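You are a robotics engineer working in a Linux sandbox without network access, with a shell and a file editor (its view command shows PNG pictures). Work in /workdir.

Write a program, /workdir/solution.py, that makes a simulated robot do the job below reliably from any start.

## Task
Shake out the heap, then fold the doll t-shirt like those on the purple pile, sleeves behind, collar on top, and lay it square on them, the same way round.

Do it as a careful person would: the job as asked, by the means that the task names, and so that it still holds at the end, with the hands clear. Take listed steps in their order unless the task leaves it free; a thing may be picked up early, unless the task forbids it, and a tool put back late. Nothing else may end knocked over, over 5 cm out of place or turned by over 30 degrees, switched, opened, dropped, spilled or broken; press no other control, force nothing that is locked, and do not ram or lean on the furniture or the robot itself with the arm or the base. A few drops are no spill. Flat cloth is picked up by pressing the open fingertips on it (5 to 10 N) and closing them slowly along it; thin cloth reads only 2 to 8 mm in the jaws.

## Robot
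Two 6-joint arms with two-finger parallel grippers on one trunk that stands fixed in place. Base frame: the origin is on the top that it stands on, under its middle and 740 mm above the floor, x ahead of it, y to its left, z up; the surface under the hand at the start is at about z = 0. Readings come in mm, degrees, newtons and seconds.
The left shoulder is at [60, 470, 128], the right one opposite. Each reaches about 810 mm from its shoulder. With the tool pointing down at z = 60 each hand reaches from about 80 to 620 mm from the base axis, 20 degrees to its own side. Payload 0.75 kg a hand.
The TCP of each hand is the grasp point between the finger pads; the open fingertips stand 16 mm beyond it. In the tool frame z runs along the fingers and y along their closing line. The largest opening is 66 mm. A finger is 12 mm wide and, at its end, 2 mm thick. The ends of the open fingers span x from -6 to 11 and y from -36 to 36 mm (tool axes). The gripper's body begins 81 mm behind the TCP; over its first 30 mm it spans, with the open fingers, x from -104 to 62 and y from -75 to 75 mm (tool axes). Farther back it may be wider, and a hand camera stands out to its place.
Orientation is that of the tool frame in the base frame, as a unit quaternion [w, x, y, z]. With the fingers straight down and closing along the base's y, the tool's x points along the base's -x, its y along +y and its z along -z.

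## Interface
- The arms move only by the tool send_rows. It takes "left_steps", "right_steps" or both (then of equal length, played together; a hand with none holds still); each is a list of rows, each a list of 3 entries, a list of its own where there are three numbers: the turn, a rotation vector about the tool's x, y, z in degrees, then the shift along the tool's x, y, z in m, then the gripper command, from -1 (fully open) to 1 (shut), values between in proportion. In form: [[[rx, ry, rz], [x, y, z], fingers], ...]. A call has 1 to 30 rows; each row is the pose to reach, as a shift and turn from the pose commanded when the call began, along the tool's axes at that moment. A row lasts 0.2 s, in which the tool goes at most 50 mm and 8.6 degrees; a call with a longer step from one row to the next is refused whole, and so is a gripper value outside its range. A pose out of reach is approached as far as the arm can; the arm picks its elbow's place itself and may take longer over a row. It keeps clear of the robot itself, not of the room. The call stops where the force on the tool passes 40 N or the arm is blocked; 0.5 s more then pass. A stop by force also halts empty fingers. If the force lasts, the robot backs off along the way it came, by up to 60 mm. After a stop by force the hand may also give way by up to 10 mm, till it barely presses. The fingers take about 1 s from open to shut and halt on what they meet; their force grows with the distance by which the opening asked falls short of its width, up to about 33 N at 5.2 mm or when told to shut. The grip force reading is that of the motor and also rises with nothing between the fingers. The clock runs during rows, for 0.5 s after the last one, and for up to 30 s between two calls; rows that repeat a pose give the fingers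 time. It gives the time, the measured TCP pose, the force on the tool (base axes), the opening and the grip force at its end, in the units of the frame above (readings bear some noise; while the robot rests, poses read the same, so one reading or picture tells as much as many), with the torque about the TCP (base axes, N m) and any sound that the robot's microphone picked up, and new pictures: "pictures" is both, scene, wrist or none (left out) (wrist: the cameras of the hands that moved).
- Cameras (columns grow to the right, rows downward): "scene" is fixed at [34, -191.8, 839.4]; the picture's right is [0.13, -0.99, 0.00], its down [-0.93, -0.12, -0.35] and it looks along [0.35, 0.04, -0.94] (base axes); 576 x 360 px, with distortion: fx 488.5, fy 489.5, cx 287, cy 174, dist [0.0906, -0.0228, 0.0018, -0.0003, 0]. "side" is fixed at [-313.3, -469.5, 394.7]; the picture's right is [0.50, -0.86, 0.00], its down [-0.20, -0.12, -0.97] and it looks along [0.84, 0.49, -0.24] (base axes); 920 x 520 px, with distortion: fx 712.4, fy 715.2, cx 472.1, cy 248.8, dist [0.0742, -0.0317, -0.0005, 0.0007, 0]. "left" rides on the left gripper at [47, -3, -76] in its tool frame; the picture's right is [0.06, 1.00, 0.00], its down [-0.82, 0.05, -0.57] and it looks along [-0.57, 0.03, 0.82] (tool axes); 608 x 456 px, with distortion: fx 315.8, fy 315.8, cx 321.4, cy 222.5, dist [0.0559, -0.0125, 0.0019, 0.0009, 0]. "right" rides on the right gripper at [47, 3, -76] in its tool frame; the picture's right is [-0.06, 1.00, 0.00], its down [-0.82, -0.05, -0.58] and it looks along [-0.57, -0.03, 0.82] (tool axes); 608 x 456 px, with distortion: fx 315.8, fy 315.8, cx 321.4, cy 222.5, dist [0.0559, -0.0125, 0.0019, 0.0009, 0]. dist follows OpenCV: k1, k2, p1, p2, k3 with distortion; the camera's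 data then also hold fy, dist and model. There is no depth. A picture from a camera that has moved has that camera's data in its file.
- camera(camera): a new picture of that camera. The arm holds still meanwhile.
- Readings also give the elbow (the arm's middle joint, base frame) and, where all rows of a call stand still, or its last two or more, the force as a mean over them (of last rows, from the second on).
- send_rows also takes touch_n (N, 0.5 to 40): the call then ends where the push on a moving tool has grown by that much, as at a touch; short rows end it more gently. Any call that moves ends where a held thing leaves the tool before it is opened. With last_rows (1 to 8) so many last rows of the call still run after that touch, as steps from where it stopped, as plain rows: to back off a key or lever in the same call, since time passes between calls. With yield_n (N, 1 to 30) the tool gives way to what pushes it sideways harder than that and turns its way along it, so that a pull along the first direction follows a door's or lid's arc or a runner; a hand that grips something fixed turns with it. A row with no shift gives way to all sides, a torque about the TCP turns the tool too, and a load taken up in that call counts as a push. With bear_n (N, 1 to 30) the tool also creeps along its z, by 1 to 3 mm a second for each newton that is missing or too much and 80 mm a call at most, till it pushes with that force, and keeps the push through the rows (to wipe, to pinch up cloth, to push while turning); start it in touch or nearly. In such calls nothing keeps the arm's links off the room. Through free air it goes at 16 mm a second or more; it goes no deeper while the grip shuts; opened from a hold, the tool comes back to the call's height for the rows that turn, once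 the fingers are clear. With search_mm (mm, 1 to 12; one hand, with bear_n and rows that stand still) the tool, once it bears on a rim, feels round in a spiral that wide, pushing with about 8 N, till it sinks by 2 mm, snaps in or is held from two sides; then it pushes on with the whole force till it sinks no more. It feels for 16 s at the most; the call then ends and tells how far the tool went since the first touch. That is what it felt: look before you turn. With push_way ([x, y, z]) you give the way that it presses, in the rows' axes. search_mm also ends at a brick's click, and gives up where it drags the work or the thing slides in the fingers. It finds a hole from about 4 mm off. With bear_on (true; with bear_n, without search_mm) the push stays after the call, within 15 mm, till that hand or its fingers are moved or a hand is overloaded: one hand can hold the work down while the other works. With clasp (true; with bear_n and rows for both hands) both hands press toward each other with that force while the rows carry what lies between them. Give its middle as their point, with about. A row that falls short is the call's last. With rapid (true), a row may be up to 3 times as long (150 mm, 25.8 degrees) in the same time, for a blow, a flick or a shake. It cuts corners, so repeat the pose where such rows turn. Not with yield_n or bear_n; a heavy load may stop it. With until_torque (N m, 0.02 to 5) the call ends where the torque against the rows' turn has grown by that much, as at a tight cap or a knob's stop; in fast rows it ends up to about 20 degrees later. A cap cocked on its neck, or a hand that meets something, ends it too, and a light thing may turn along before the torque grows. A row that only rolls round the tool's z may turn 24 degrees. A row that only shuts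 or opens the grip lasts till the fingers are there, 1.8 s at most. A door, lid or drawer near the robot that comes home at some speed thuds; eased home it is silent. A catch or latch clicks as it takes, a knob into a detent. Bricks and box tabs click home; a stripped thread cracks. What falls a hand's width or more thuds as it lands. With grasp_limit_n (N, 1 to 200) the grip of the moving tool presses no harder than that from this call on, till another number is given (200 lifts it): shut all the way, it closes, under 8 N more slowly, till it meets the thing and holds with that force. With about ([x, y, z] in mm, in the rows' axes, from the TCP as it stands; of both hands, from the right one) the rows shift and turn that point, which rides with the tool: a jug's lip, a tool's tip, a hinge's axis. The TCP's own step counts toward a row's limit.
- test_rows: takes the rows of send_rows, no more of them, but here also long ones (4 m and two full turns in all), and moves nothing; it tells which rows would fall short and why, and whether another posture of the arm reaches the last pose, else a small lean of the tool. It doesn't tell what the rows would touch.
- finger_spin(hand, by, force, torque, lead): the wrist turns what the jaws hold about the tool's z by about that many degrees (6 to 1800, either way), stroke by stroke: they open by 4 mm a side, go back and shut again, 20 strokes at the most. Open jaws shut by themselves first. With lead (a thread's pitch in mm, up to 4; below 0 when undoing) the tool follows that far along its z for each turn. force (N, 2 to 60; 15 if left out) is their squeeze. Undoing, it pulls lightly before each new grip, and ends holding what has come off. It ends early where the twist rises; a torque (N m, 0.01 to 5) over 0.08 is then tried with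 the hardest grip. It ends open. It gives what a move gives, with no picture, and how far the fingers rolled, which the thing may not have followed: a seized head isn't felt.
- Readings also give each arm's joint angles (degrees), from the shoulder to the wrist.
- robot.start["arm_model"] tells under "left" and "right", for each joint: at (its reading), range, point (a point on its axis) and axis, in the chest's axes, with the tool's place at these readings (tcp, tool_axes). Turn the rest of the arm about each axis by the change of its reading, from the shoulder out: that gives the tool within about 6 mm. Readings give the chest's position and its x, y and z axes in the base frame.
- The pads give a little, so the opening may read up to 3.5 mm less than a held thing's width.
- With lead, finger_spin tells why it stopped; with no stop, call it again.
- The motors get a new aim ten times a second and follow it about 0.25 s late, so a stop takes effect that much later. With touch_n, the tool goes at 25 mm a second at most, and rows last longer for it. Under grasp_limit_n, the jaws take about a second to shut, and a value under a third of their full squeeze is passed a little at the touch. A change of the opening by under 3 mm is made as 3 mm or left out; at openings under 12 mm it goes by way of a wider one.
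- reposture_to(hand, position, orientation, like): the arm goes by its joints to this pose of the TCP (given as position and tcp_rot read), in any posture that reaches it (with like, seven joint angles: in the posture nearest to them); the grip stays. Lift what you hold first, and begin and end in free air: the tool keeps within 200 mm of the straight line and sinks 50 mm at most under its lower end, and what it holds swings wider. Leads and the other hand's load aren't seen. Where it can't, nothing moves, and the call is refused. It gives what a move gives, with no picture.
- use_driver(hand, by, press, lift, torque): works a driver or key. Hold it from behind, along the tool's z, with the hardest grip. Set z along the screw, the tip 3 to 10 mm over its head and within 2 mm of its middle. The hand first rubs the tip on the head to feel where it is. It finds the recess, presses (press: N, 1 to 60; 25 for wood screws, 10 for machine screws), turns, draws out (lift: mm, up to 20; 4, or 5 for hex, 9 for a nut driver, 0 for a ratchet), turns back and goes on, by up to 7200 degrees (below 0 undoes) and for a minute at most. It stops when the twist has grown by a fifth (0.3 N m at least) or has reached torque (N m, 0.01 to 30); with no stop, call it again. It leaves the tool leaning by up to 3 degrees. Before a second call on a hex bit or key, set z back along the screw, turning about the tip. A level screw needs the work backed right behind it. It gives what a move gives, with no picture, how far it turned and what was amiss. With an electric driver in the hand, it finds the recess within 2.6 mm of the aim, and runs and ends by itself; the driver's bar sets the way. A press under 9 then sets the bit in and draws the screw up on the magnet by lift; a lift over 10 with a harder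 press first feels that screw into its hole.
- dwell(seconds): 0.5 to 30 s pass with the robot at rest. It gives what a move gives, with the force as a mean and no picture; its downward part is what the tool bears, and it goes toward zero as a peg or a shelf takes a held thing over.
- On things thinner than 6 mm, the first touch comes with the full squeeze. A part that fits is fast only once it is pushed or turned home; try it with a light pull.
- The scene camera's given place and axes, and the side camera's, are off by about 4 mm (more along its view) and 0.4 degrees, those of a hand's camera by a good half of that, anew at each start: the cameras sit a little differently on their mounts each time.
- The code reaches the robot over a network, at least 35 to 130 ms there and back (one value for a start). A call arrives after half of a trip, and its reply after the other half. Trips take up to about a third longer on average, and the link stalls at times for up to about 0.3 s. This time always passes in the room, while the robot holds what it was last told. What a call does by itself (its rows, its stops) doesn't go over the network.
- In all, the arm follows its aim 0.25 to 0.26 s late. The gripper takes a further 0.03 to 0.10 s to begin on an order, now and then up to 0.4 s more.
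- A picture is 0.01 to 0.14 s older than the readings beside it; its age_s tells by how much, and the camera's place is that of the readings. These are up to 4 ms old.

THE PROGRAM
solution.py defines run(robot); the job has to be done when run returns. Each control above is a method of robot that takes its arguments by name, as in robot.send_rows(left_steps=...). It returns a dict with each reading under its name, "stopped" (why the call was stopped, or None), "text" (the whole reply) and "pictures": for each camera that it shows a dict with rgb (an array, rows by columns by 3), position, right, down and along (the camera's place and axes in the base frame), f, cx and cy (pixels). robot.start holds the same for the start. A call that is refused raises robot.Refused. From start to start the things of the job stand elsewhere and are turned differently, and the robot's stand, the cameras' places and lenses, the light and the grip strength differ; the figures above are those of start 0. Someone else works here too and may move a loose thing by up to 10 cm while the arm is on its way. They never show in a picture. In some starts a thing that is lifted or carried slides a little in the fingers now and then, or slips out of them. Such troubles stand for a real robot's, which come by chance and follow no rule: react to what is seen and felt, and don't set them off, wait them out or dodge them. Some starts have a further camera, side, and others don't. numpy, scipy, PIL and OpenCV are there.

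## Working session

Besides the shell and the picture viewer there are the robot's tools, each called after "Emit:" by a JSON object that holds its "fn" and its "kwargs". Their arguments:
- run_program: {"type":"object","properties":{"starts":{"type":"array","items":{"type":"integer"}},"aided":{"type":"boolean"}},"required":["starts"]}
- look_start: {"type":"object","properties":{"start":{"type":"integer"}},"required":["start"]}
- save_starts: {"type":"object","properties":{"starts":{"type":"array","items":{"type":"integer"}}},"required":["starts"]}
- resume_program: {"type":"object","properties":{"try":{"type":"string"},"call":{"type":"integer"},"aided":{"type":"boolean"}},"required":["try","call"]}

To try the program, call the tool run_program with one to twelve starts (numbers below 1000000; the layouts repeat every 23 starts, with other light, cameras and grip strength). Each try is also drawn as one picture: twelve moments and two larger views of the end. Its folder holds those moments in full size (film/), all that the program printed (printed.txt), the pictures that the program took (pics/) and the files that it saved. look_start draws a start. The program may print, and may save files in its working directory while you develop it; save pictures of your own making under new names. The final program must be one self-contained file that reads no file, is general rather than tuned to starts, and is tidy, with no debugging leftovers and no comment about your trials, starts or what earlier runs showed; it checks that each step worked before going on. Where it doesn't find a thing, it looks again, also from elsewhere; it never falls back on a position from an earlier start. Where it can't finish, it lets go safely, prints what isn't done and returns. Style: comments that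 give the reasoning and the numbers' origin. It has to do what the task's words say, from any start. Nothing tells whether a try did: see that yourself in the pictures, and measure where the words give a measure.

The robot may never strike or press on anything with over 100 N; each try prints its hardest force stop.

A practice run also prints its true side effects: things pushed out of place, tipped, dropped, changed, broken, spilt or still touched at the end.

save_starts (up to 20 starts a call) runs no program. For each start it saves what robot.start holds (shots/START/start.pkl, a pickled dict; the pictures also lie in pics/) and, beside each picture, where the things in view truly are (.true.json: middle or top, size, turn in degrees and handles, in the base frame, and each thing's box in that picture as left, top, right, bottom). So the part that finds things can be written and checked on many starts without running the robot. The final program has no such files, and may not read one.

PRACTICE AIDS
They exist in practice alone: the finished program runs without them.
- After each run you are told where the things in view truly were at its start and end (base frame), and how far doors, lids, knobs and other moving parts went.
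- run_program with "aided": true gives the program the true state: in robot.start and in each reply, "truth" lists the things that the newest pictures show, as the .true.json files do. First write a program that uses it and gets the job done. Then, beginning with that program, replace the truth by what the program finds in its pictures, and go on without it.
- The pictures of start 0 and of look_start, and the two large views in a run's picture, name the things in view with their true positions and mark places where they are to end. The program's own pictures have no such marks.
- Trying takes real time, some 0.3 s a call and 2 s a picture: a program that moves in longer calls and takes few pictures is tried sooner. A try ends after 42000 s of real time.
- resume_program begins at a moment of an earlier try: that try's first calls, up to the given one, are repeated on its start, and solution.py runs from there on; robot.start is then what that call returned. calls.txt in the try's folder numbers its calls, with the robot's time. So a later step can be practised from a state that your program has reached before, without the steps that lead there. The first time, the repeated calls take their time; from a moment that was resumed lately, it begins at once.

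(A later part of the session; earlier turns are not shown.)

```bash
    edge = Frame(collar.origin, guess.angle).local(outline(sight.mask))
    length = -edge[np.abs(edge[:, 1]) < 8.0, 0].min(initial=0.0)
    skirt = [(70.0, left), (0.0, left), (0.0, -right), (70.0, -right)]
    hem, hem_misfit = fit_near([(sight.mask, sight.view.known, skirt)], Frame(collar.origin - length * guess.ahead, guess.angle), 56.0, 18.0)
    axis = collar.origin - hem.origin
    log('lying', collar.origin, collar.angle, collar_misfit, '|', hem.origin, hem.angle, hem_misfit, '|', heading(axis), np.linalg.norm(axis))
    return sight, Shirt(Frame(collar.origin, heading(axis)), float(np.linalg.norm(axis)), max(collar_misfit, hem_misfit))


def top_face(view, mask):
    """The mask without the side that the camera sees under the face, which takes up two thirds of the height."""
    side = (view.camera[:2] - GRID[mask].mean(0)) * 0.67 * view.height / view.camera[2]
    return mask & sample(mask | ~view.known, GRID + side)


def fit_pile(view):
    """The best fit of a folded shirt round any print in the view, as (frame, misfit), or None."""
    fits = []
    for mark in blobs(view.orange, 1200.0):  # a quarter of a print
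        near = view.cloth & (np.linalg.norm(GRID - GRID[mark].mean(0), axis=-1) < 175.0)
        if (view.purple & near).sum() > mark.sum():
            known = view.wood | near
            fits.append(fit_edges([(top_face(view, near), known, FOLDED), (mark, known, PRINT)], GRID[near].mean(0), 63.0,
                                  np.arange(0.0, 360.0, 6.0)))
    return min(fits, key=lambda fit: fit[1], default=None)


def see_pile(arms, height, spots, hidden=NOTHING):
    """The pile by the scene camera or, where that shows too little of it, by the right hand's from over the spots."""
    park(arms, aloft=True)
    for spot in [None] + list(spots):
        view = View(arms.picture('scene') if spot is None else overlook(arms, 'right', np.array(spot)), height, hidden=hidden)
        pile, misfit = fit_pile(view) or (None, np.inf)
        log('PILE', *(() if pile is None else (pile.origin, pile.angle, misfit, view.known[footprint(pile, 0.0)].mean())))
        truths(arms, ' rel', pile)
        if misfit < 7.0 and view.known[footprint(pile, 0.0)].mean() > 0.65:
            return pile
    raise Halt('the pile is not to be seen')


# ---------------------------------------------------------------- pinching, carrying and letting go
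Grasp = namedtuple('Grasp', 'pose spot cost')
EMPTY, ONE_PLY = 0.5, 2.2  # the jaws read 0 when empty, 1.4 on a fold of one ply and 3 to 5 on a fold of both


def grasp_options(hand, mask, spot, closings, facing, width):
    """Pinches near the spot, best first: along one of the closing directions, with the camera within 90 degrees of
    facing, and with the fingers' whole way on the cloth, even if they land 5 mm off."""
    depth = depth_map(mask)
    centres = spot + np.stack(np.meshgrid(*[np.arange(-40.0, 41.0, 2.0)] * 2), -1).reshape(-1, 2)
    options = []
    for closing in closings:
        line = np.linspace(-width / 2, width / 2, 12)[:, None] * unit(closing)
        cost = np.linalg.norm(centres - spot, axis=1)
        for side in (-11.0, 0.0, 11.0):
            under = sample(depth, centres[:, None] + line + side * unit(closing + 90.0))
            cost += 2.0 * np.maximum(0.0, (under <= 0).mean(1) * width - 4.0)
            if len(closings) > 1:  # where there is a choice, stay along the edge, off the heap's other layers
                cost += 0.15 * under.max(1)
        centre = centres[cost.argmin()]
        twist = wrap(facing + (closing - facing) % 180.0 - 90.0 - radial(hand, centre))
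        yaw = radial(hand, centre) + twist
        for tilt in np.arange(-20.0, 46.0, 5.0):  # tilted about the closing line, so that both fingertips touch
            pose = Pose(at(centre, 0.0), yaw, tilt * unit(yaw), width)
            if (abs(twist) < 148 and abs(wrist_angles(hand, pose)[1]) < 155 and room(hand, pose) > 10
                    and strain(hand, pose.raised(3.0)) + strain(hand, pose.raised(35.0)) == 0):
                options.append(Grasp(pose, spot, cost.min() + 0.03 * abs(twist) + 0.004 * (tilt - 5.0) ** 2))
    return sorted(options, key=lambda grasp: grasp.cost)


def choose(options):
    pairs = sorted(((a, b) for a in options['left'] for b in options['right']), key=lambda p: p[0].cost + p[1].cost)
    for left, right in pairs[:3000]:
        if clearance(left.pose, right.pose) > 40:
            return {'left': left, 'right': right}
    raise Halt('the two hands cannot both reach the shirt')


def take(arms, sight, options, height=0.0):
    """Pinch the cloth with both hands. Returns for each the shift from the map to the place that it has to aim at."""
    grasps = choose(options)
    log(' grasp', [(hand, g.pose.tip[:2], round(g.pose.yaw), g.pose.lean) for hand, g in grasps.items()])
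    arms.move({hand: [grasp.pose.raised(95.0), grasp.pose.raised(35.0 + height)] for hand, grasp in grasps.items()})
    offsets, aims = {}, {}
    for hand, (pose, _, _) in grasps.items():
        offsets[hand], match = offset_between(sight.view, View(arms.picture(hand), sight.view.height), pose.tip, 55.0, 24.0)
        log(' offset', hand, offsets[hand], match * 100)
        if match < 0.6:
            raise Halt('the shirt is no longer where it was seen')
        # Under the press the soft arm slides outward and along its lean.
        aims[hand] = pose.shifted(offsets[hand] - 3.0 * unit(radial(hand, pose.tip)) - 0.12 * pose.lean)
    for enough in (ONE_PLY, ONE_PLY, EMPTY):
        arms.move({hand: [aim.raised(10.0 + height)] for hand, aim in aims.items()})
        arms.pinch(aims)
        rep(arms, 'pinch', aims)
        aims = {hand: aim for hand, aim in aims.items() if arms.width(hand) < enough}
        if not aims:
            return offsets
        for hand, aim in aims.items():  # wider, and toward the cloth's edge, where its plies join
            closing = unit(aim.yaw + 90.0)
            nudge = np.clip((grasps[hand].spot - grasps[hand].pose.tip[:2]) @ closing, -5.0, 5.0)
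            aims[hand] = aim.shifted(nudge * closing).but(width=aim.width + 6.0)
        opened = {hand: arms.pose[hand].but(width=aim.width) for hand, aim in aims.items()}
        arms.move({hand: [opened[hand].raised(10.0), opened[hand].raised(30.0), aim.raised(30.0)] for hand, aim in aims.items()})
    raise Halt('the fingers closed empty')


def carry(arms, ways, **options):
    arms.move(ways, **options)
    if min(arms.width(hand) for hand in ways) < EMPTY:
        raise Halt('the shirt slipped from the fingers')


def together(*stations):
    return {hand: [station[hand] for station in stations] for hand in HANDS}


def let_go(arms, aways):
    """Open just enough to free the fold, and leave by the given way, so that the fingers do not lift it again."""
    opened = {hand: arms.pose[hand].but(width=28.0) for hand in aways}
    arms.move({hand: [opened[hand], opened[hand].shifted(5.0 * away, 2.0), opened[hand].shifted(17.0 * away, 45.0)]
               for hand, away in aways.items()}, step=16)


def slip_off(arms, back):
    """Leave a fold that the leaning fingers lie under: open about the lower finger and draw out sideways."""
    ways = {}
    for hand, pose in arms.pose.items():
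        upper = pose.axes[:, 1] * np.sign(pose.axes[2, 1])
        opened = pose.but(tip=pose.tip + 12.0 * abs(upper[2]) * upper, width=30.0)
        ways[hand] = [opened, opened.shifted(24.0 * back, 14.0), opened.shifted(26.0 * back, 50.0)]
    arms.move(ways, step=12)


def release(arms, floor):
    """After a failed step: lower whatever is still held to this height, let go of it and draw the hands clear."""
    holding = {hand: pose for hand, pose in arms.pose.items() if pose.width == 0 and arms.width(hand) >= EMPTY}
    if holding:
        arms.attempt({hand: [pose.but(tip=at(pose.tip, min(pose.tip[2], floor)))] for hand, pose in holding.items()}, step=30)
    arms.attempt({hand: [pose.but(width=44.0)] for hand, pose in arms.pose.items()}, rest=2)
    park(arms)


def press_and_slide(arms, rows):
    """Slide cloth with 5 N on the open fingertips of both hands. The poses lie a row apart, 10 mm over the touch."""
    arms.move({hand: [poses[0].raised(75.0), poses[0]] for hand, poses in rows.items()})
    if not arms.press({hand: [eased(hand, pose) for pose in poses[:1] * 4 + poses + poses[-1:]] for hand, poses in rows.items()}, 5.0):
        raise Halt('a hand was stopped on the cloth')
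    rep(arms, 'slid')


# ---------------------------------------------------------------- shaking out and smoothing
# Where the shirt is spread: lying across in front of the robot, so that the left hand has both shoulders in reach and
# the right hand both corners of the hem.
SPREAD = Frame((345.0, 98.0), 75.0)
SPAN = 172.0  # half the distance between the pinches on the cuffs that leaves the shirt just taut


def abreast(centre, z, half, turn=0.0, leans=(24.0, 24.0)):
    """Both hands shut, facing each other on a line that is turned so far from the base's y."""
    out = unit(90.0 + turn)
    return {hand: Pose(at(np.array(centre) + side * half * out, z), turn - side * 90.0, -side * inward * out, 0.0)
            for hand, side, inward in zip(HANDS, (1, -1), leans)}


def shake_out(arms, sight):
    """Take the heap by its two farthest ends, where the sleeves stick out; lift, shake and lay it down."""
    edge = outline(sight.mask)
    spans = np.linalg.norm(edge[:, None] - edge, axis=-1)
    ends = sorted(edge[list(np.unravel_index(spans.argmax(), spans.shape))], key=lambda p: -p[1])
    # The fingers close along the cuffs, roughly across the line between the ends; along it they catch the body too.
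    closings = heading(ends[0] - ends[1]) + np.arange(90.0, 151.0, 10.0)
    take(arms, sight, {hand: grasp_options(hand, sight.mask, end, closings, radial(hand, end), 42.0) for hand, end in zip(HANDS, ends)})
    # One hand rises first, which draws its sleeve out of the heap without winding the body round the other.
    # At a height of 380 the shirt hangs free.
    left, right = (arms.pose[hand] for hand in HANDS)
    top = abreast((320, -45), 380, SPAN)
    carry(arms, {'right': [right.raised(70.0), abreast((360, -45), 250, 125)['right'], abreast((330, -45), 380, 125)['right'], top['right']],
                 'left': [left.raised(22.0), abreast((330, -45), 25, 70)['left'], abreast((330, -45), 115, 75)['left'], top['left']]})
    high = {hand: eased(hand, pose.raised(40.0)) for hand, pose in arms.pose.items()}
    carry(arms, together(high))
    carry(arms, {hand: [pose.raised(z) for z in (-100.0, -100.0, 0.0, 0.0) * 2 + (-40.0,)] for hand, pose in high.items()},
          step=140, rapid=True, rest=2)
    rep(arms, 'shaken')
    # The hem touches down first and trails. The hands overshoot and come back, so that the yoke, which hangs over the
    # line between the cuffs, lands flat; the slack that this leaves is a pleat across the chest.
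    way = [abreast((310, -70), 340, SPAN, part * SPREAD.angle, (12.0, 12.0)) for part in (0.33, 0.67)]
    way += [abreast(SPREAD.place([ahead, 0]), z, half, SPREAD.angle, (-4.0, 0.0))
            for ahead, z, half in ((-205, 300, SPAN), (-197, 230, SPAN), (8, 100, SPAN), (-95, 12, SPAN + 4))]
    carry(arms, together(*way))
    rep(arms, 'laid')
    let_go(arms, {'left': SPREAD.left, 'right': -SPREAD.left})


def smooth(arms, shirt):
    """One hand holds the collar down while the other wipes the hem away by the missing length and 24 mm for slip."""
    frame = shirt.frame
    holder = Pose(at(frame.place([-28.0, 0.0]), 10.0), frame.angle - 180.0, -31.0 * frame.ahead, 62.0)
    wiper = Pose(at(frame.place([32.0 - shirt.length, 0.0]), 10.0), frame.angle, 31.0 * frame.ahead, 62.0)
    pulls = np.arange(0.0, LENGTH - shirt.length + 30.0, 12.0)
    press_and_slide(arms, {'left': [holder] * len(pulls), 'right': [wiper.shifted(-pull * frame.ahead) for pull in pulls]})


def spread(arms, pile):
    shake_out(arms, see_shirt(arms, pile, 3.0))
    frame = SPREAD
    for _ in range(3):
        sight, shirt = see_lying(arms, pile, frame, 3.0)
        if shirt.misfit > 7.0:
            break
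        if shirt.length > LENGTH - 16.0:
            return sight, shirt
        smooth(arms, shirt)
        frame = shirt.frame
    raise Halt('the shirt does not lie flat')


# ---------------------------------------------------------------- folding the sides behind
# The creases' distance from the middle at shoulder and hem. The round fold adds about 6 mm, which makes the strip as
# wide as the pile; it narrows toward the hem so that the hem's corners stay hidden.
CREASE_TOP, CREASE_HEM, BULGE = 80.0, 68.0, 6.0
# The pinches' way as (outward, height, outward lean of the hand). They rise inward until the 125 mm of side and sleeve
# hang free, then sink outward, so that this flap trails and comes to lie underneath.
TUCK_RISE = ((-30, 40, 0), (-112, 106, 10), (-135, 125, 25))
TUCK_FALL = ((-106, 106, 30), (-52, 55, 40), (-24, 24, 45), (-16, 16, 45))


def tuck(arms, sight, shirt, side):
    """Fold one side (1 left, -1 right) under, by two pinches on the crease, closed across it."""
    frame = shirt.frame
    out = side * frame.left
    spots = {'left': (-42.0, side * CREASE_TOP), 'right': (18.0 - shirt.length, side * CREASE_HEM)}
    offsets = take(arms, sight, {hand: grasp_options(hand, sight.mask, frame.place(spots[hand]), [frame.angle + 90.0], facing, 40.0)
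                                 for hand, facing in zip(HANDS, (frame.angle - 180.0, frame.angle))})
    ways = {}
    for hand, apart in zip(HANDS, (3.0, -3.0 - max(0.0, LENGTH - shirt.length))):  # keeps the crease taut
        pose = arms.pose[hand]
        grip = arms.measured(hand).tip[:2] + apart * frame.ahead
        log(' from', hand, frame.local(grip - offsets[hand]))
        ways[hand] = [pose.but(tip=at(grip + far * out, z), lean=pose.lean - roll * out) for far, z, roll in TUCK_RISE + TUCK_FALL]
    carry(arms, {hand: way[:len(TUCK_RISE)] for hand, way in ways.items()}, step=25)
    carry(arms, {hand: way[len(TUCK_RISE):] for hand, way in ways.items()}, step=20)
    rep(arms, 'tucked')
    slip_off(arms, out)


def fold_sides(arms, pile, sight, shirt):
    for side, height, left in ((-1, 5.0, HALF_WIDTH), (1, 8.0, CREASE_HEM + BULGE)):
        tuck(arms, sight, shirt, side)
        sight, shirt = see_lying(arms, pile, shirt.frame, height, left, CREASE_HEM + BULGE)
        widest = (side * shirt.frame.local(outline(sight.mask))[:, 1]).max()
        log(' widest', widest)
        if shirt.misfit > 7.0 or widest > HALF_WIDTH:
            raise Halt('a side did not fold under')
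    return shirt


# Where the strip lies for the last fold: along the robot's front, with room for the pile behind its hem, and with both
# hands in reach of its waist all the way over the pile.
RUNWAY = Frame((648.0, 12.0), 19.0)


def turn_strip(arms, pile, shirt):
    """Slide the strip to the runway with a hand on each end; lifted, its folds would open."""
    frames = [shirt.frame.toward(RUNWAY, part) for part in np.linspace(0.0, 1.0, 22)]
    press_and_slide(arms, {hand: [Pose(at(frame.place([ahead, 0.0]), z), frame.angle + turn, NIL, 30.0) for frame in frames]
                           for hand, ahead, z, turn in (('left', -62.0, 18.0, -90.0), ('right', -280.0, 12.0, 90.0))})
    sight, shirt = see_lying(arms, pile, RUNWAY, 8.0, CREASE_HEM + BULGE, CREASE_HEM + BULGE)
    if shirt.misfit > 7.0:
        raise Halt('the strip came apart')
    return sight, shirt


# ---------------------------------------------------------------- pushing the pile
# The open fingers push on one of the pile's sides: the fold, the right, the collar or the left. It then moves square
# to that side and follows wide bends. Places are complex numbers here, and angles radians.
PUSH_WAYS = np.exp(1j * np.radians([0.0, 85.0, 180.0, -85.0]))  # the sides taper by 5 degrees toward the fold
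PUSH_EDGES = np.array([77.0, 74.0, 87.0, 74.0])  # from the middle to where the fingers touch
PILE_RIM = np.array([a + 1j * b for a in (-80.0, 0.0, 80.0) for b in (-80.0, 0.0, 80.0)])
# In a bend the push acts (radius of gyration)^2 / (bend's radius) off the middle: 22 mm at this radius, and the
# fingers stand 35 mm off.
TIGHTEST = 290.0


def swept(spot, angle, shift, turn):
    """Where a steady motion, with its shift in the pile's own axes, takes the pile."""
    return spot + shift * np.sinc(turn / (2 * np.pi)) * np.exp(1j * (angle + turn / 2)), angle + turn


def side_of(shift):
    return np.round(np.angle(shift) / (np.pi / 2)).astype(int) % 4


def push_price(shift, turn):
    """In mm of way: each new push counts 120, and bends and sideways drift, which is not followed, count extra."""
    own = shift / PUSH_WAYS[side_of(shift)]
    bend = TIGHTEST * turn / np.maximum(own.real, 1.0)
    return np.where(np.abs(bend) < 1.01, 120.0 + own.real + 40.0 * bend ** 2 + 1.5 * own.imag ** 2, np.inf)


def hindrance(free, spot, angle, shift, turn):
    """A further price where pile or fingers come near something, or the hand has to work close to the wall."""
    def space(points):
        return sample(free, np.stack([points.real, points.imag], -1))

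    parts = np.linspace(0.0, 1.0, 7)[:, None]
    spots, angles = swept(spot, angle, parts * shift, parts * turn)
    rim = space(spots + np.exp(1j * angles) * PILE_RIM[:, None, None]).min(0)
    side = side_of(shift)
    fingers = spots[0] - np.exp(1j * angles[0]) * PUSH_WAYS[side] * (PUSH_EDGES[side] + 35.0 + np.array([[-40j], [40j]]))
    squeeze = (np.minimum(rim[[0, -1]].min(0), 18.0) - rim.min(0), 8.0 - rim[-1], 12.0 - space(fingers).min(0),
               200.0 - np.abs(fingers.mean(0) - complex(*SHOULDER['right'][:2])))
    return 30.0 * np.maximum(squeeze, 0.0).sum(0) + 0.05 * np.maximum(0.0, SIDE_WALL + 100.0 - fingers.imag.mean(0)) ** 2


def plan_push(free, pile, goal, slack):
    """The first push (shift, turn) of the cheapest series of up to three that ends well within slack of the goal."""
    side, length, bend = (a.ravel() for a in np.meshgrid(range(4), np.geomspace(25.0, 320.0, 16), np.linspace(-1.0, 1.0, 9)))
    shift, turn = PUSH_WAYS[side] * length, bend * length / TIGHTEST
    start, end = ((complex(*frame.origin), np.radians(frame.angle)) for frame in (pile, goal))
    # The first push is one of these or none, the last one of these or a small miss, and the middle one joins the two.
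    misses = np.array([a.ravel() for a in np.meshgrid(*[np.linspace(-0.45, 0.45, 5)] * 3)])
    firsts = np.append(push_price(shift, turn) + hindrance(free, *start, shift, turn), 0.0)
    lasts = np.append(push_price(shift, turn) + hindrance(free, *swept(*end, -shift, -turn), shift, turn), 200.0 * (misses ** 2).sum(0))
    misses *= np.array(slack)[:, None]
    a, alpha = swept(*start, np.append(shift, 0.0), np.append(turn, 0.0))
    b, beta = swept(*end, np.append(-shift, misses[0] + 1j * misses[1]), np.append(-turn, np.radians(misses[2])))
    middle_turn = beta - alpha[:, None]
    middle = (b - a[:, None]) / swept(0.0, alpha[:, None], 1.0, middle_turn)[0]
    prices = firsts[:, None] + push_price(middle, middle_turn) + lasts
    i, j = np.unravel_index(np.argsort(prices, axis=None)[:6000], prices.shape)
    prices = prices[i, j] + hindrance(free, a[i], alpha[i], middle[i, j], middle_turn[i, j])
    i, j = i[prices.argmin()], j[prices.argmin()]
    log('  plan', prices.min(), [(int(side_of(s)), int(abs(s)), int(np.degrees(t))) for s, t in ([(shift[i], turn[i])] if i < len(shift) else []) + [(middle[i, j], middle_turn[i, j])] + ([(shift[j], turn[j])] if j < len(shift) else [])])
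    return (shift[i], turn[i]) if i < len(shift) else (middle[i, j], middle_turn[i, j])


def pusher(pile, side, gap, flip):
    """The right hand at a side of the pile, at the lower shirt's height. It leans away by 22 degrees so that only its
    tips touch; by the wall it has to lean over the pile instead, and then stands farther off."""
    way = pile.angle + np.degrees(np.angle(PUSH_WAYS[side]))
    for tilt in np.arange(22.0, -31.0, -3.0):
        stand_off = gap and max(gap + 0.5 * min(tilt, 0.0), 24.0 - 0.3 * tilt)
        back = PUSH_EDGES[side] + stand_off + (11.0 if flip % 360 else 6.0)  # the fingertips' faces, as specified
        pose = Pose(at(pile.origin - back * unit(way), 11.0), way + flip, tilt * unit(way), WIDEST)
        if room('right', pose) > 4 and strain('right', pose) == 0:
            break
    return pose


def push(arms, pile, shift, turn, top):
    """One push on a pile of this height. Returns where the pile should now be."""
    side = int(side_of(shift))
    parts = np.linspace(0.0, 1.0, int(max(abs(shift) / 20.0, abs(np.degrees(turn)) / 4.0)) + 2)
    frames = [Frame((spot.real, spot.imag), np.degrees(angle))
              for spot, angle in zip(*swept(complex(*pile.origin), np.radians(pile.angle), parts * shift, parts * turn))]

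    def awkwardness(flip):  # the hand may face the pile or away from it
        ends = pusher(frames[0], side, 38.0, flip), pusher(frames[-1], side, 0.0, flip)
        twist = max(abs(pose.yaw - radial('right', pose.tip)) for pose in ends)
        upright = sum(22.0 - pose.lean @ unit(pose.yaw - flip) for pose in ends)
        return 0.1 * twist + 5.0 * max(0.0, twist - 145.0) + 3.0 * max(0.0, -room('right', ends[0])) + upright

    flip = min((0.0, 180.0, -180.0), key=awkwardness)
    first, last = pusher(frames[0], side, 38.0, flip), pusher(frames[-1], side, 0.0, flip)
    arms.move({'right': [first.raised(top + 45.0), first.raised(top)]})
    landed = not arms.attempt({'right': [first]}, step=20) or arms.measured('right').tip[2] > 26.0
    rep(arms, ' down', ['right'])
    if landed:  # on the pile rather than beside it: look again
        return pile
    arms.move({'right': [pusher(frame, side, 0.0, flip) for frame in frames]}, step=25)
    rep(arms, ' pushed', ['right'])
    log('   tilt', first.lean @ unit(first.yaw - flip), 'flip', flip, 'to', frames[-1].origin, frames[-1].angle)
    last = last.shifted(-18.0 * unit(last.yaw - flip))
    arms.move({'right': [last, last.raised(top + 30.0)]}, step=30)
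    return frames[-1]


def bring(arms, pile, goal, slack, face, taken=NOTHING):
    """Push the pile, round the cells that are taken, till it is seen within slack of the goal."""
    x, y = GRID[..., 0], GRID[..., 1]
    free = depth_map(~(taken | (y < SIDE_WALL) | (x > BACK_WALL) | (np.hypot(x, y) < MAST_FOOT)
                       | (np.linalg.norm(GRID - SHOULDER['right'][:2], axis=-1) < BASE_PLATE)))
    hidden = depth_map(taken) > -12.0  # seen at the pile's height, things on the table shift by up to 12 mm
    for count in range(7):
        if (np.abs(goal.miss(pile)) < np.array(slack) * (1.0 + 0.2 * max(0, count - 2))).all():
            log('BROUGHT', count, goal.miss(pile), arms.reading['time'])
            return pile
        guess = push(arms, pile, *plan_push(free, pile, goal, slack), face + 18.0)
        pile = see_pile(arms, face, [guess.origin, pile.origin], hidden)
    raise Halt('the pile could not be pushed into place')


# ---------------------------------------------------------------- the last fold, onto the pile
WAIST = -184.0  # the last crease: a folded shirt's length from the collar, and the fold's round
FOLD_END = -78.0  # where the pinches end on the pile; the fold bulges a little beyond them


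def halve_onto(arms, sight, shirt, pile):
    """Lift the strip at the waist and draw it over the pile: the hem half trails underneath, the collar half on top."""
    frame = shirt.frame
    edge = frame.local(outline(sight.mask))
    band = edge[np.abs(edge[:, 0] - WAIST) < 10.0][:, 1]
    spots = {'left': band.max() - 22.0, 'right': band.min() + 22.0}  # far enough in to hold the flaps as well
    offsets = take(arms, sight, {hand: grasp_options(hand, sight.mask, frame.place([WAIST, left]), [frame.angle], frame.angle - np.sign(left) * 90.0, 44.0)
                                 for hand, left in spots.items()}, 8.0)
    held = dict(arms.pose)
    grips = {hand: frame.local(arms.measured(hand).tip[:2] - offsets[hand]) for hand in HANDS}
    middle = (band.min() + band.max()) / 2
    log(' band', band.min(), band.max(), 'grips', grips)

    def station(pile, part, z):
        now = frame.toward(Frame(pile.place([FOLD_END - WAIST, -middle]), pile.angle), part)
        turn = wrap(now.angle - frame.angle)
        # The hands spread by a twentieth to keep the crease taut, and lean into the pull.
        return {hand: Pose(at(now.place(grips[hand] * [1.0, 1.05]) + offsets[hand], z), pose.yaw + turn,
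                           Frame(NIL, turn).place(pose.lean) - 12.0 * part * now.ahead, 0.0) for hand, pose in held.items()}

    high = HIGH(arms)
    carry(arms, together(*(station(pile, part, z) for part, z in ((0.04, 32), (0.22, 0.8 * high), (0.45, high)))), step=22)
    snap(arms)
    carry(arms, together(station(pile, 0.78, high)), step=22, rest=1)
    snap(arms)
    # The trailing cloth may take the top shirt along. Its fold end still shows beyond the hands.
    view = View(arms.picture('scene'), PILE_FACE, hidden=pile.local(GRID)[..., 0] > -40.0)
    rear, print_rear = (side[-2:] + mirrored(side[-2:]) for side in (FOLDED_SIDE, PRINT_SIDE))
    moved, misfit = fit_near([(top_face(view, view.cloth), view.known, [(-45.0, 74.0)] + rear + [(-45.0, -74.0)]),
                              (view.orange, view.known, print_rear)], pile, 35.0, 6.0)
    log('MID', pile.miss(moved), misfit)
    truths(arms, ' rel', pile)
    if misfit < 4.0:
        pile = Frame(pile.place([min(pile.miss(moved)[0], 0.0), 0.0]), pile.angle)
    carry(arms, together(station(pile, 0.93, 0.5 * high + 35), station(pile, 1.0, 64)), step=22, rest=1)
    rep(arms, 'dragged')
    snap(arms)
    let_go(arms, {hand: NIL for hand in HANDS})
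    return pile


def run(robot):
    arms = Arms(robot)
    right_side = [(350.0, -440.0), (350.0, -280.0), (520.0, -420.0)]  # between them they cover the right arm's reach
    try:
        pile = see_pile(arms, PILE_FACE, right_side)
        sight, shirt = turn_strip(arms, pile, fold_sides(arms, pile, *spread(arms, pile)))
        snap(arms)
        hidden = depth_map(sight.mask) > -12.0
        home = see_pile(arms, PILE_FACE, [pile.origin] + right_side, hidden)
        stage = Frame(shirt.frame.place([-shirt.length - 110.0, 0.0]), shirt.frame.angle)
        pile = bring(arms, home, stage, (18.0, 18.0, 7.0), PILE_FACE, sight.mask)
        pile = halve_onto(arms, sight, shirt, pile)
        stack = see_pile(arms, STACK_FACE, [pile.origin])
        log('STACK', pile.miss(stack))
        truths(arms, 'LAID')
        snap(arms)
        bring(arms, stack, home, (20.0, 20.0, 8.0), STACK_FACE)
        park(arms, aloft=True)
        truths(arms, 'END')
        snap(arms)
    except Halt as why:
        print('Not done:', why)
        log('HALT', why)
        release(arms, 60.0)
E
cat > dev/dbg2.py <<'E'
np.set_printoptions(precision=0,suppress=True,linewidth=220)
_LOG=open('log.txt','w')
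def log(*a):
    print(' '.join(str(round(float(x),1) if isinstance(x,(float,np.floating)) else x) for x in a).replace('array','').replace('.,',',').replace('.]',']').replace('. ',' '),file=_LOG,flush=True)
def things(A):
    T=A.reading.get('truth') or []
    return T.get('things',T) if isinstance(T,dict) else T
def truths(A,tag,rel=None):
    T=things(A)
    P=sorted([t for t in T if 'folded' in t['name']],key=lambda t:-t['centre'][2]); P=[Frame(t['centre'][:2],t['yaw']+90) for t in P]
    if tag==' rel':
        if rel is not None and P: log('  true rel',[rel.miss(p) for p in P])
        return
    for t in T:
        if 'purple' in t['name']:
            if tag=='LOOK': log(tag,'oc',np.array(t['own_corners']).astype(int).tolist(),'neck',np.array(t['neck']).astype(int).tolist(),'open',t['lies_open']*100,'top',t['top_z'])
            elif P:
                f=P[0]; L=lambda q:np.c_[f.local(np.array(q)[:,:2]),np.array(q)[:,2]].round().astype(int).tolist()
                log(tag,'pile',f.origin,f.angle,'lower',[f.miss(p) for p in P[1:]],'corners',L(t['corners']),'oc',L(t['own_corners']),'neck',L([t['neck']]),'centre',L([t['centre']]),'top',t['top_z'],{k:v for k,v in t.items() if k not in('name','centre','corners','top_z','own_corners','neck','box')})
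            else: log(tag,t)
def rep(A,tag,hands=('left','right')):
    s=f"{tag} t={A.reading['time']:.1f}"
    for h in hands:
        p=A.measured(h).tip; s+=f" | {h[0]} {p.round().astype(int)} e={(p-A.pose[h].tip).round().astype(int)} w={A.width(h)}"
    log(s)
def snap(A):
    if 'side' in A.robot.start['pictures']: A.picture('side')
def note(reply):
    for l in reply['text'].split('\n'):
        if l.strip() and not l.startswith(('time','left_','right_','chest','pictures','left joints','right joints','stops so')): log('   TEXT',l[:200])
def audit(A,rows):
    n=len(next(iter(rows.values())))
    P=[{h:rows[h][k] if h in rows else A.pose[h] for h in HANDS} for k in range(n)]
    c=[clearance(p['left'],p['right']) for p in P]; k=int(np.argmin(c))
    if c[k]<20: log('   NEAR',c[k],P[k]['left'].tip,P[k]['right'].tip)
    for h in rows:
        for name,f,lim in (('STRAIN',lambda p:strain(h,p),3),('ROOM',lambda p:-room(h,p),-2),('ROLL',lambda p:abs(wrist_angles(h,p)[1]),155)):
            p=max(rows[h],key=f)
            if f(p)>lim: log('   '+name,h,f(p),p.tip,p.yaw,p.lean)
def HIGH(A):
    h=(125.0,150.0)[int(abs(A.robot.start['pictures']['scene']['position'][0])*7)%2]; log('HIGH',h); return h
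PILES=[(313,-485,22),(398,-467,-22),(263,-432,6),(301,-444,8),(339,-481,-14),(325,-430,-2),(392,-432,-15),(437,-415,38),(375,-488,-17),(410,-411,29),(377,-479,-22),(390,-464,-21),(347,-470,11),(430,-455,25),(405,-473,-30),(336,-401,6),(386,-427,-27),(312,-421,-8),(418,-426,10),(444,-480,28),(371,-375,-20),(393,-377,-19),(307,-406,24)]
E
cat > dev/mk.py <<'E'
import sys,re,ast
s=open('/workdir/dev/main.py').read()
if sys.argv[1]=='dev': s=s.replace('#DEBUG\n',open('/workdir/dev/dbg2.py').read())
else: s=''.join(l for l in s.replace('\n#DEBUG\n','').splitlines(True) if not re.match(r'\s*(log|rep|snap|audit|note|truths)\(',l))
ast.parse(s); open('/workdir/solution.py','w').write(s); print(len(s.splitlines()),'lines')
E
python3 dev/mk.py dev
sed -i 's/^half=.*/half=[(-9,18),(0,41),(-33,105),(-75,203),(-146,176),(-135,128),(-338,128)]/' dev/fake.py
cat > dev/t3.py <<'E'
"""offline perception checks of main.py on old runs"""
import sys,glob,re; sys.path.insert(0,'/workdir/dev')
from fake import S; from geo import *
F=S['Frame']; G=S['GRID']; V=S['View']
print('offsets old/new')
for s in (0,1,2,3,6,10,12):
    d=f'/workdir/runs/026_start{s}/'; L=open(d+'log.txt').read().split('\n')
    gr=[re.match(r' grasp (\w+) \[\s*(\S+)\s+(\S+)\s*\]',l) for l in L if l.startswith(' grasp')]; of=[l for l in L if l.startswith(' offset')]
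    sc=sorted(glob.glob(d+'pics/*_scene.png')); W=[f for f in sorted(glob.glob(d+'pics/*_left.png')+glob.glob(d+'pics/*_right.png')) if '000_' not in f]
    o=''
    for k,(g,f) in enumerate(zip(gr,W)):
        prev=[x for x in sc if x[-13:]<f[f.rindex('/')+1:]][-1 if k<6 else -2]; h=(3,3,5,8)[k//2]
        off,m=S['offset_between'](V(load_pic(prev),h),V(load_pic(f),h),np.array([float(g[2]),float(g[3])]),55.,24.)
        old=[int(float(x)) for x in re.findall(r'-?\d+\.',of[k])[:2]]; o+=f'{old}{off.astype(int).tolist()}{m*100:.0f} '
    print(s,o.replace(', ',','))
print('stack fits')
for s in (0,1,2,3,6,7,10,12):
    d=f'/workdir/runs/026_start{s}/'; L=open(d+'log.txt').read().split('\n'); P=[eval(l[6:]) for l in L if l.startswith('PILES')]
    if len(P)<2 or not P[1]: continue
    c,a=max(P[1],key=lambda p:p[0][2]); T=F(c[:2],a)
    fr,m=S['fit_pile'](V(load_pic(sorted(glob.glob(d+'pics/*_scene.png'))[-2]),60.)); print(s,T.miss(fr),round(m,1),[l for l in L if l.startswith('final')])
print('home fits')
for s in (46,47,48,49,50,53,54,58,60,62,65,66):
    P=S['PILES'][s%23]; T=F(P[:2],P[2]); v=V(load_pic(sorted(glob.glob(f'/workdir/runs/027_start{s}/pics/*_scene.png'))[2]),33.)
    fr,m=S['fit_pile'](v); print(s,T.miss(fr),round(m,1),round(v.known[S['footprint'](fr,0)].mean(),2),end='; ')
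E
python3 dev/t3.py
```

```text
980 lines
offsets old/new
0 [4,4][4,2]99 [8,-6][6,-6]100 [6,6][4,4]100 [4,-4][2,-2]100 [0,8][-2,6]100 [4,-6][6,-6]100 [-2,6][-2,6]97 [0,0][16,6]97 
1 [-4,6][-2,4]97 [2,0][0,2]98 [2,2][2,0]100 [0,-2][0,0]100 [0,8][-2,6]99 [-2,-2][0,-2]100 [0,4][-4,0]97 [0,-4][-6,-4]96 
2 [-2,14][0,14]99 [8,8][6,8]100 [4,2][0,2]100 [4,8][2,8]100 [2,12][0,10]100 [-2,12][2,8]99 [-4,6][2,8]99 [0,4][6,4]91 
3 [4,6][4,4]97 [10,-8][10,-6]100 [8,8][8,6]100 [0,-8][-2,-6]100 [2,10][0,8]98 [6,-10][8,-10]100 [0,4][-4,2]98 [0,0][-2,-2]100 
6 [-2,8][0,8]99 [0,-2][-2,0]99 [0,0][-2,-2]100 [-2,4][-2,4]100 [-4,8][-2,6]100 [-6,2][-2,2]99 [-2,4][-6,4]98 [-4,8][14,12]97 
10 [2,0][2,-2]97 [2,8][0,8]96 [2,0][0,0]100 [-2,8][-4,8]94 [2,4][-2,2]99 [-6,4][-4,4]93 [0,6][-6,4]94 [-4,16][14,16]92 
12 [4,2][4,0]99 [8,-10][6,-8]100 [0,0][0,-2]100 [6,-12][4,-10]100 [-2,-2][0,-2]100 [4,-8][6,-6]100 [2,-6][16,2]97 [4,-6][0,-16]100 
stack fits
0 [-4.  7.  3.] 8.9 ['final [-22.1  -3.5] -1.0 [200.9 179.4]']
1 [ 1.  1. -1.] 7.2 ['final [-32.  -10.6] 14.0 [225.  180.1]']
2 [ 36. -68.  96.] 7.9 ['final [-36.1 -26. ] 3.0 [209.2 250. ]']
3 [ 11. -98.   0.] 7.4 ['final [  4.7 -45.9] 4.0 [178.8 270. ]']
6 [20.  5. 16.] 7.8 ['final [-7.1 -4.4] 1.0 [183.5 186.2]']
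7 [ 4. -2. -6.] 7.9 ['final [-22.5  -4.1] -2.0 [210.7 176.1]']
10 [19. 14. 14.] 7.2 ['final [-7.2  2.5] -1.0 [182.7 184.7]']
12 [ 7. 16.  2.] 7.6 ['final [-22.5   0.7] 19.0 [226.4 177.4]']
home fitsTraceback (most recent call last):
  File "/workdir/dev/t3.py", line 25, in <module>
    fr,m=S['fit_pile'](v); print(s,T.miss(fr),round(m,1),round(v.known[S['footprint'](fr,0)].mean(),2),end='; ')
    ^^^^
TypeError: cannot unpack non-iterable NoneType object
```

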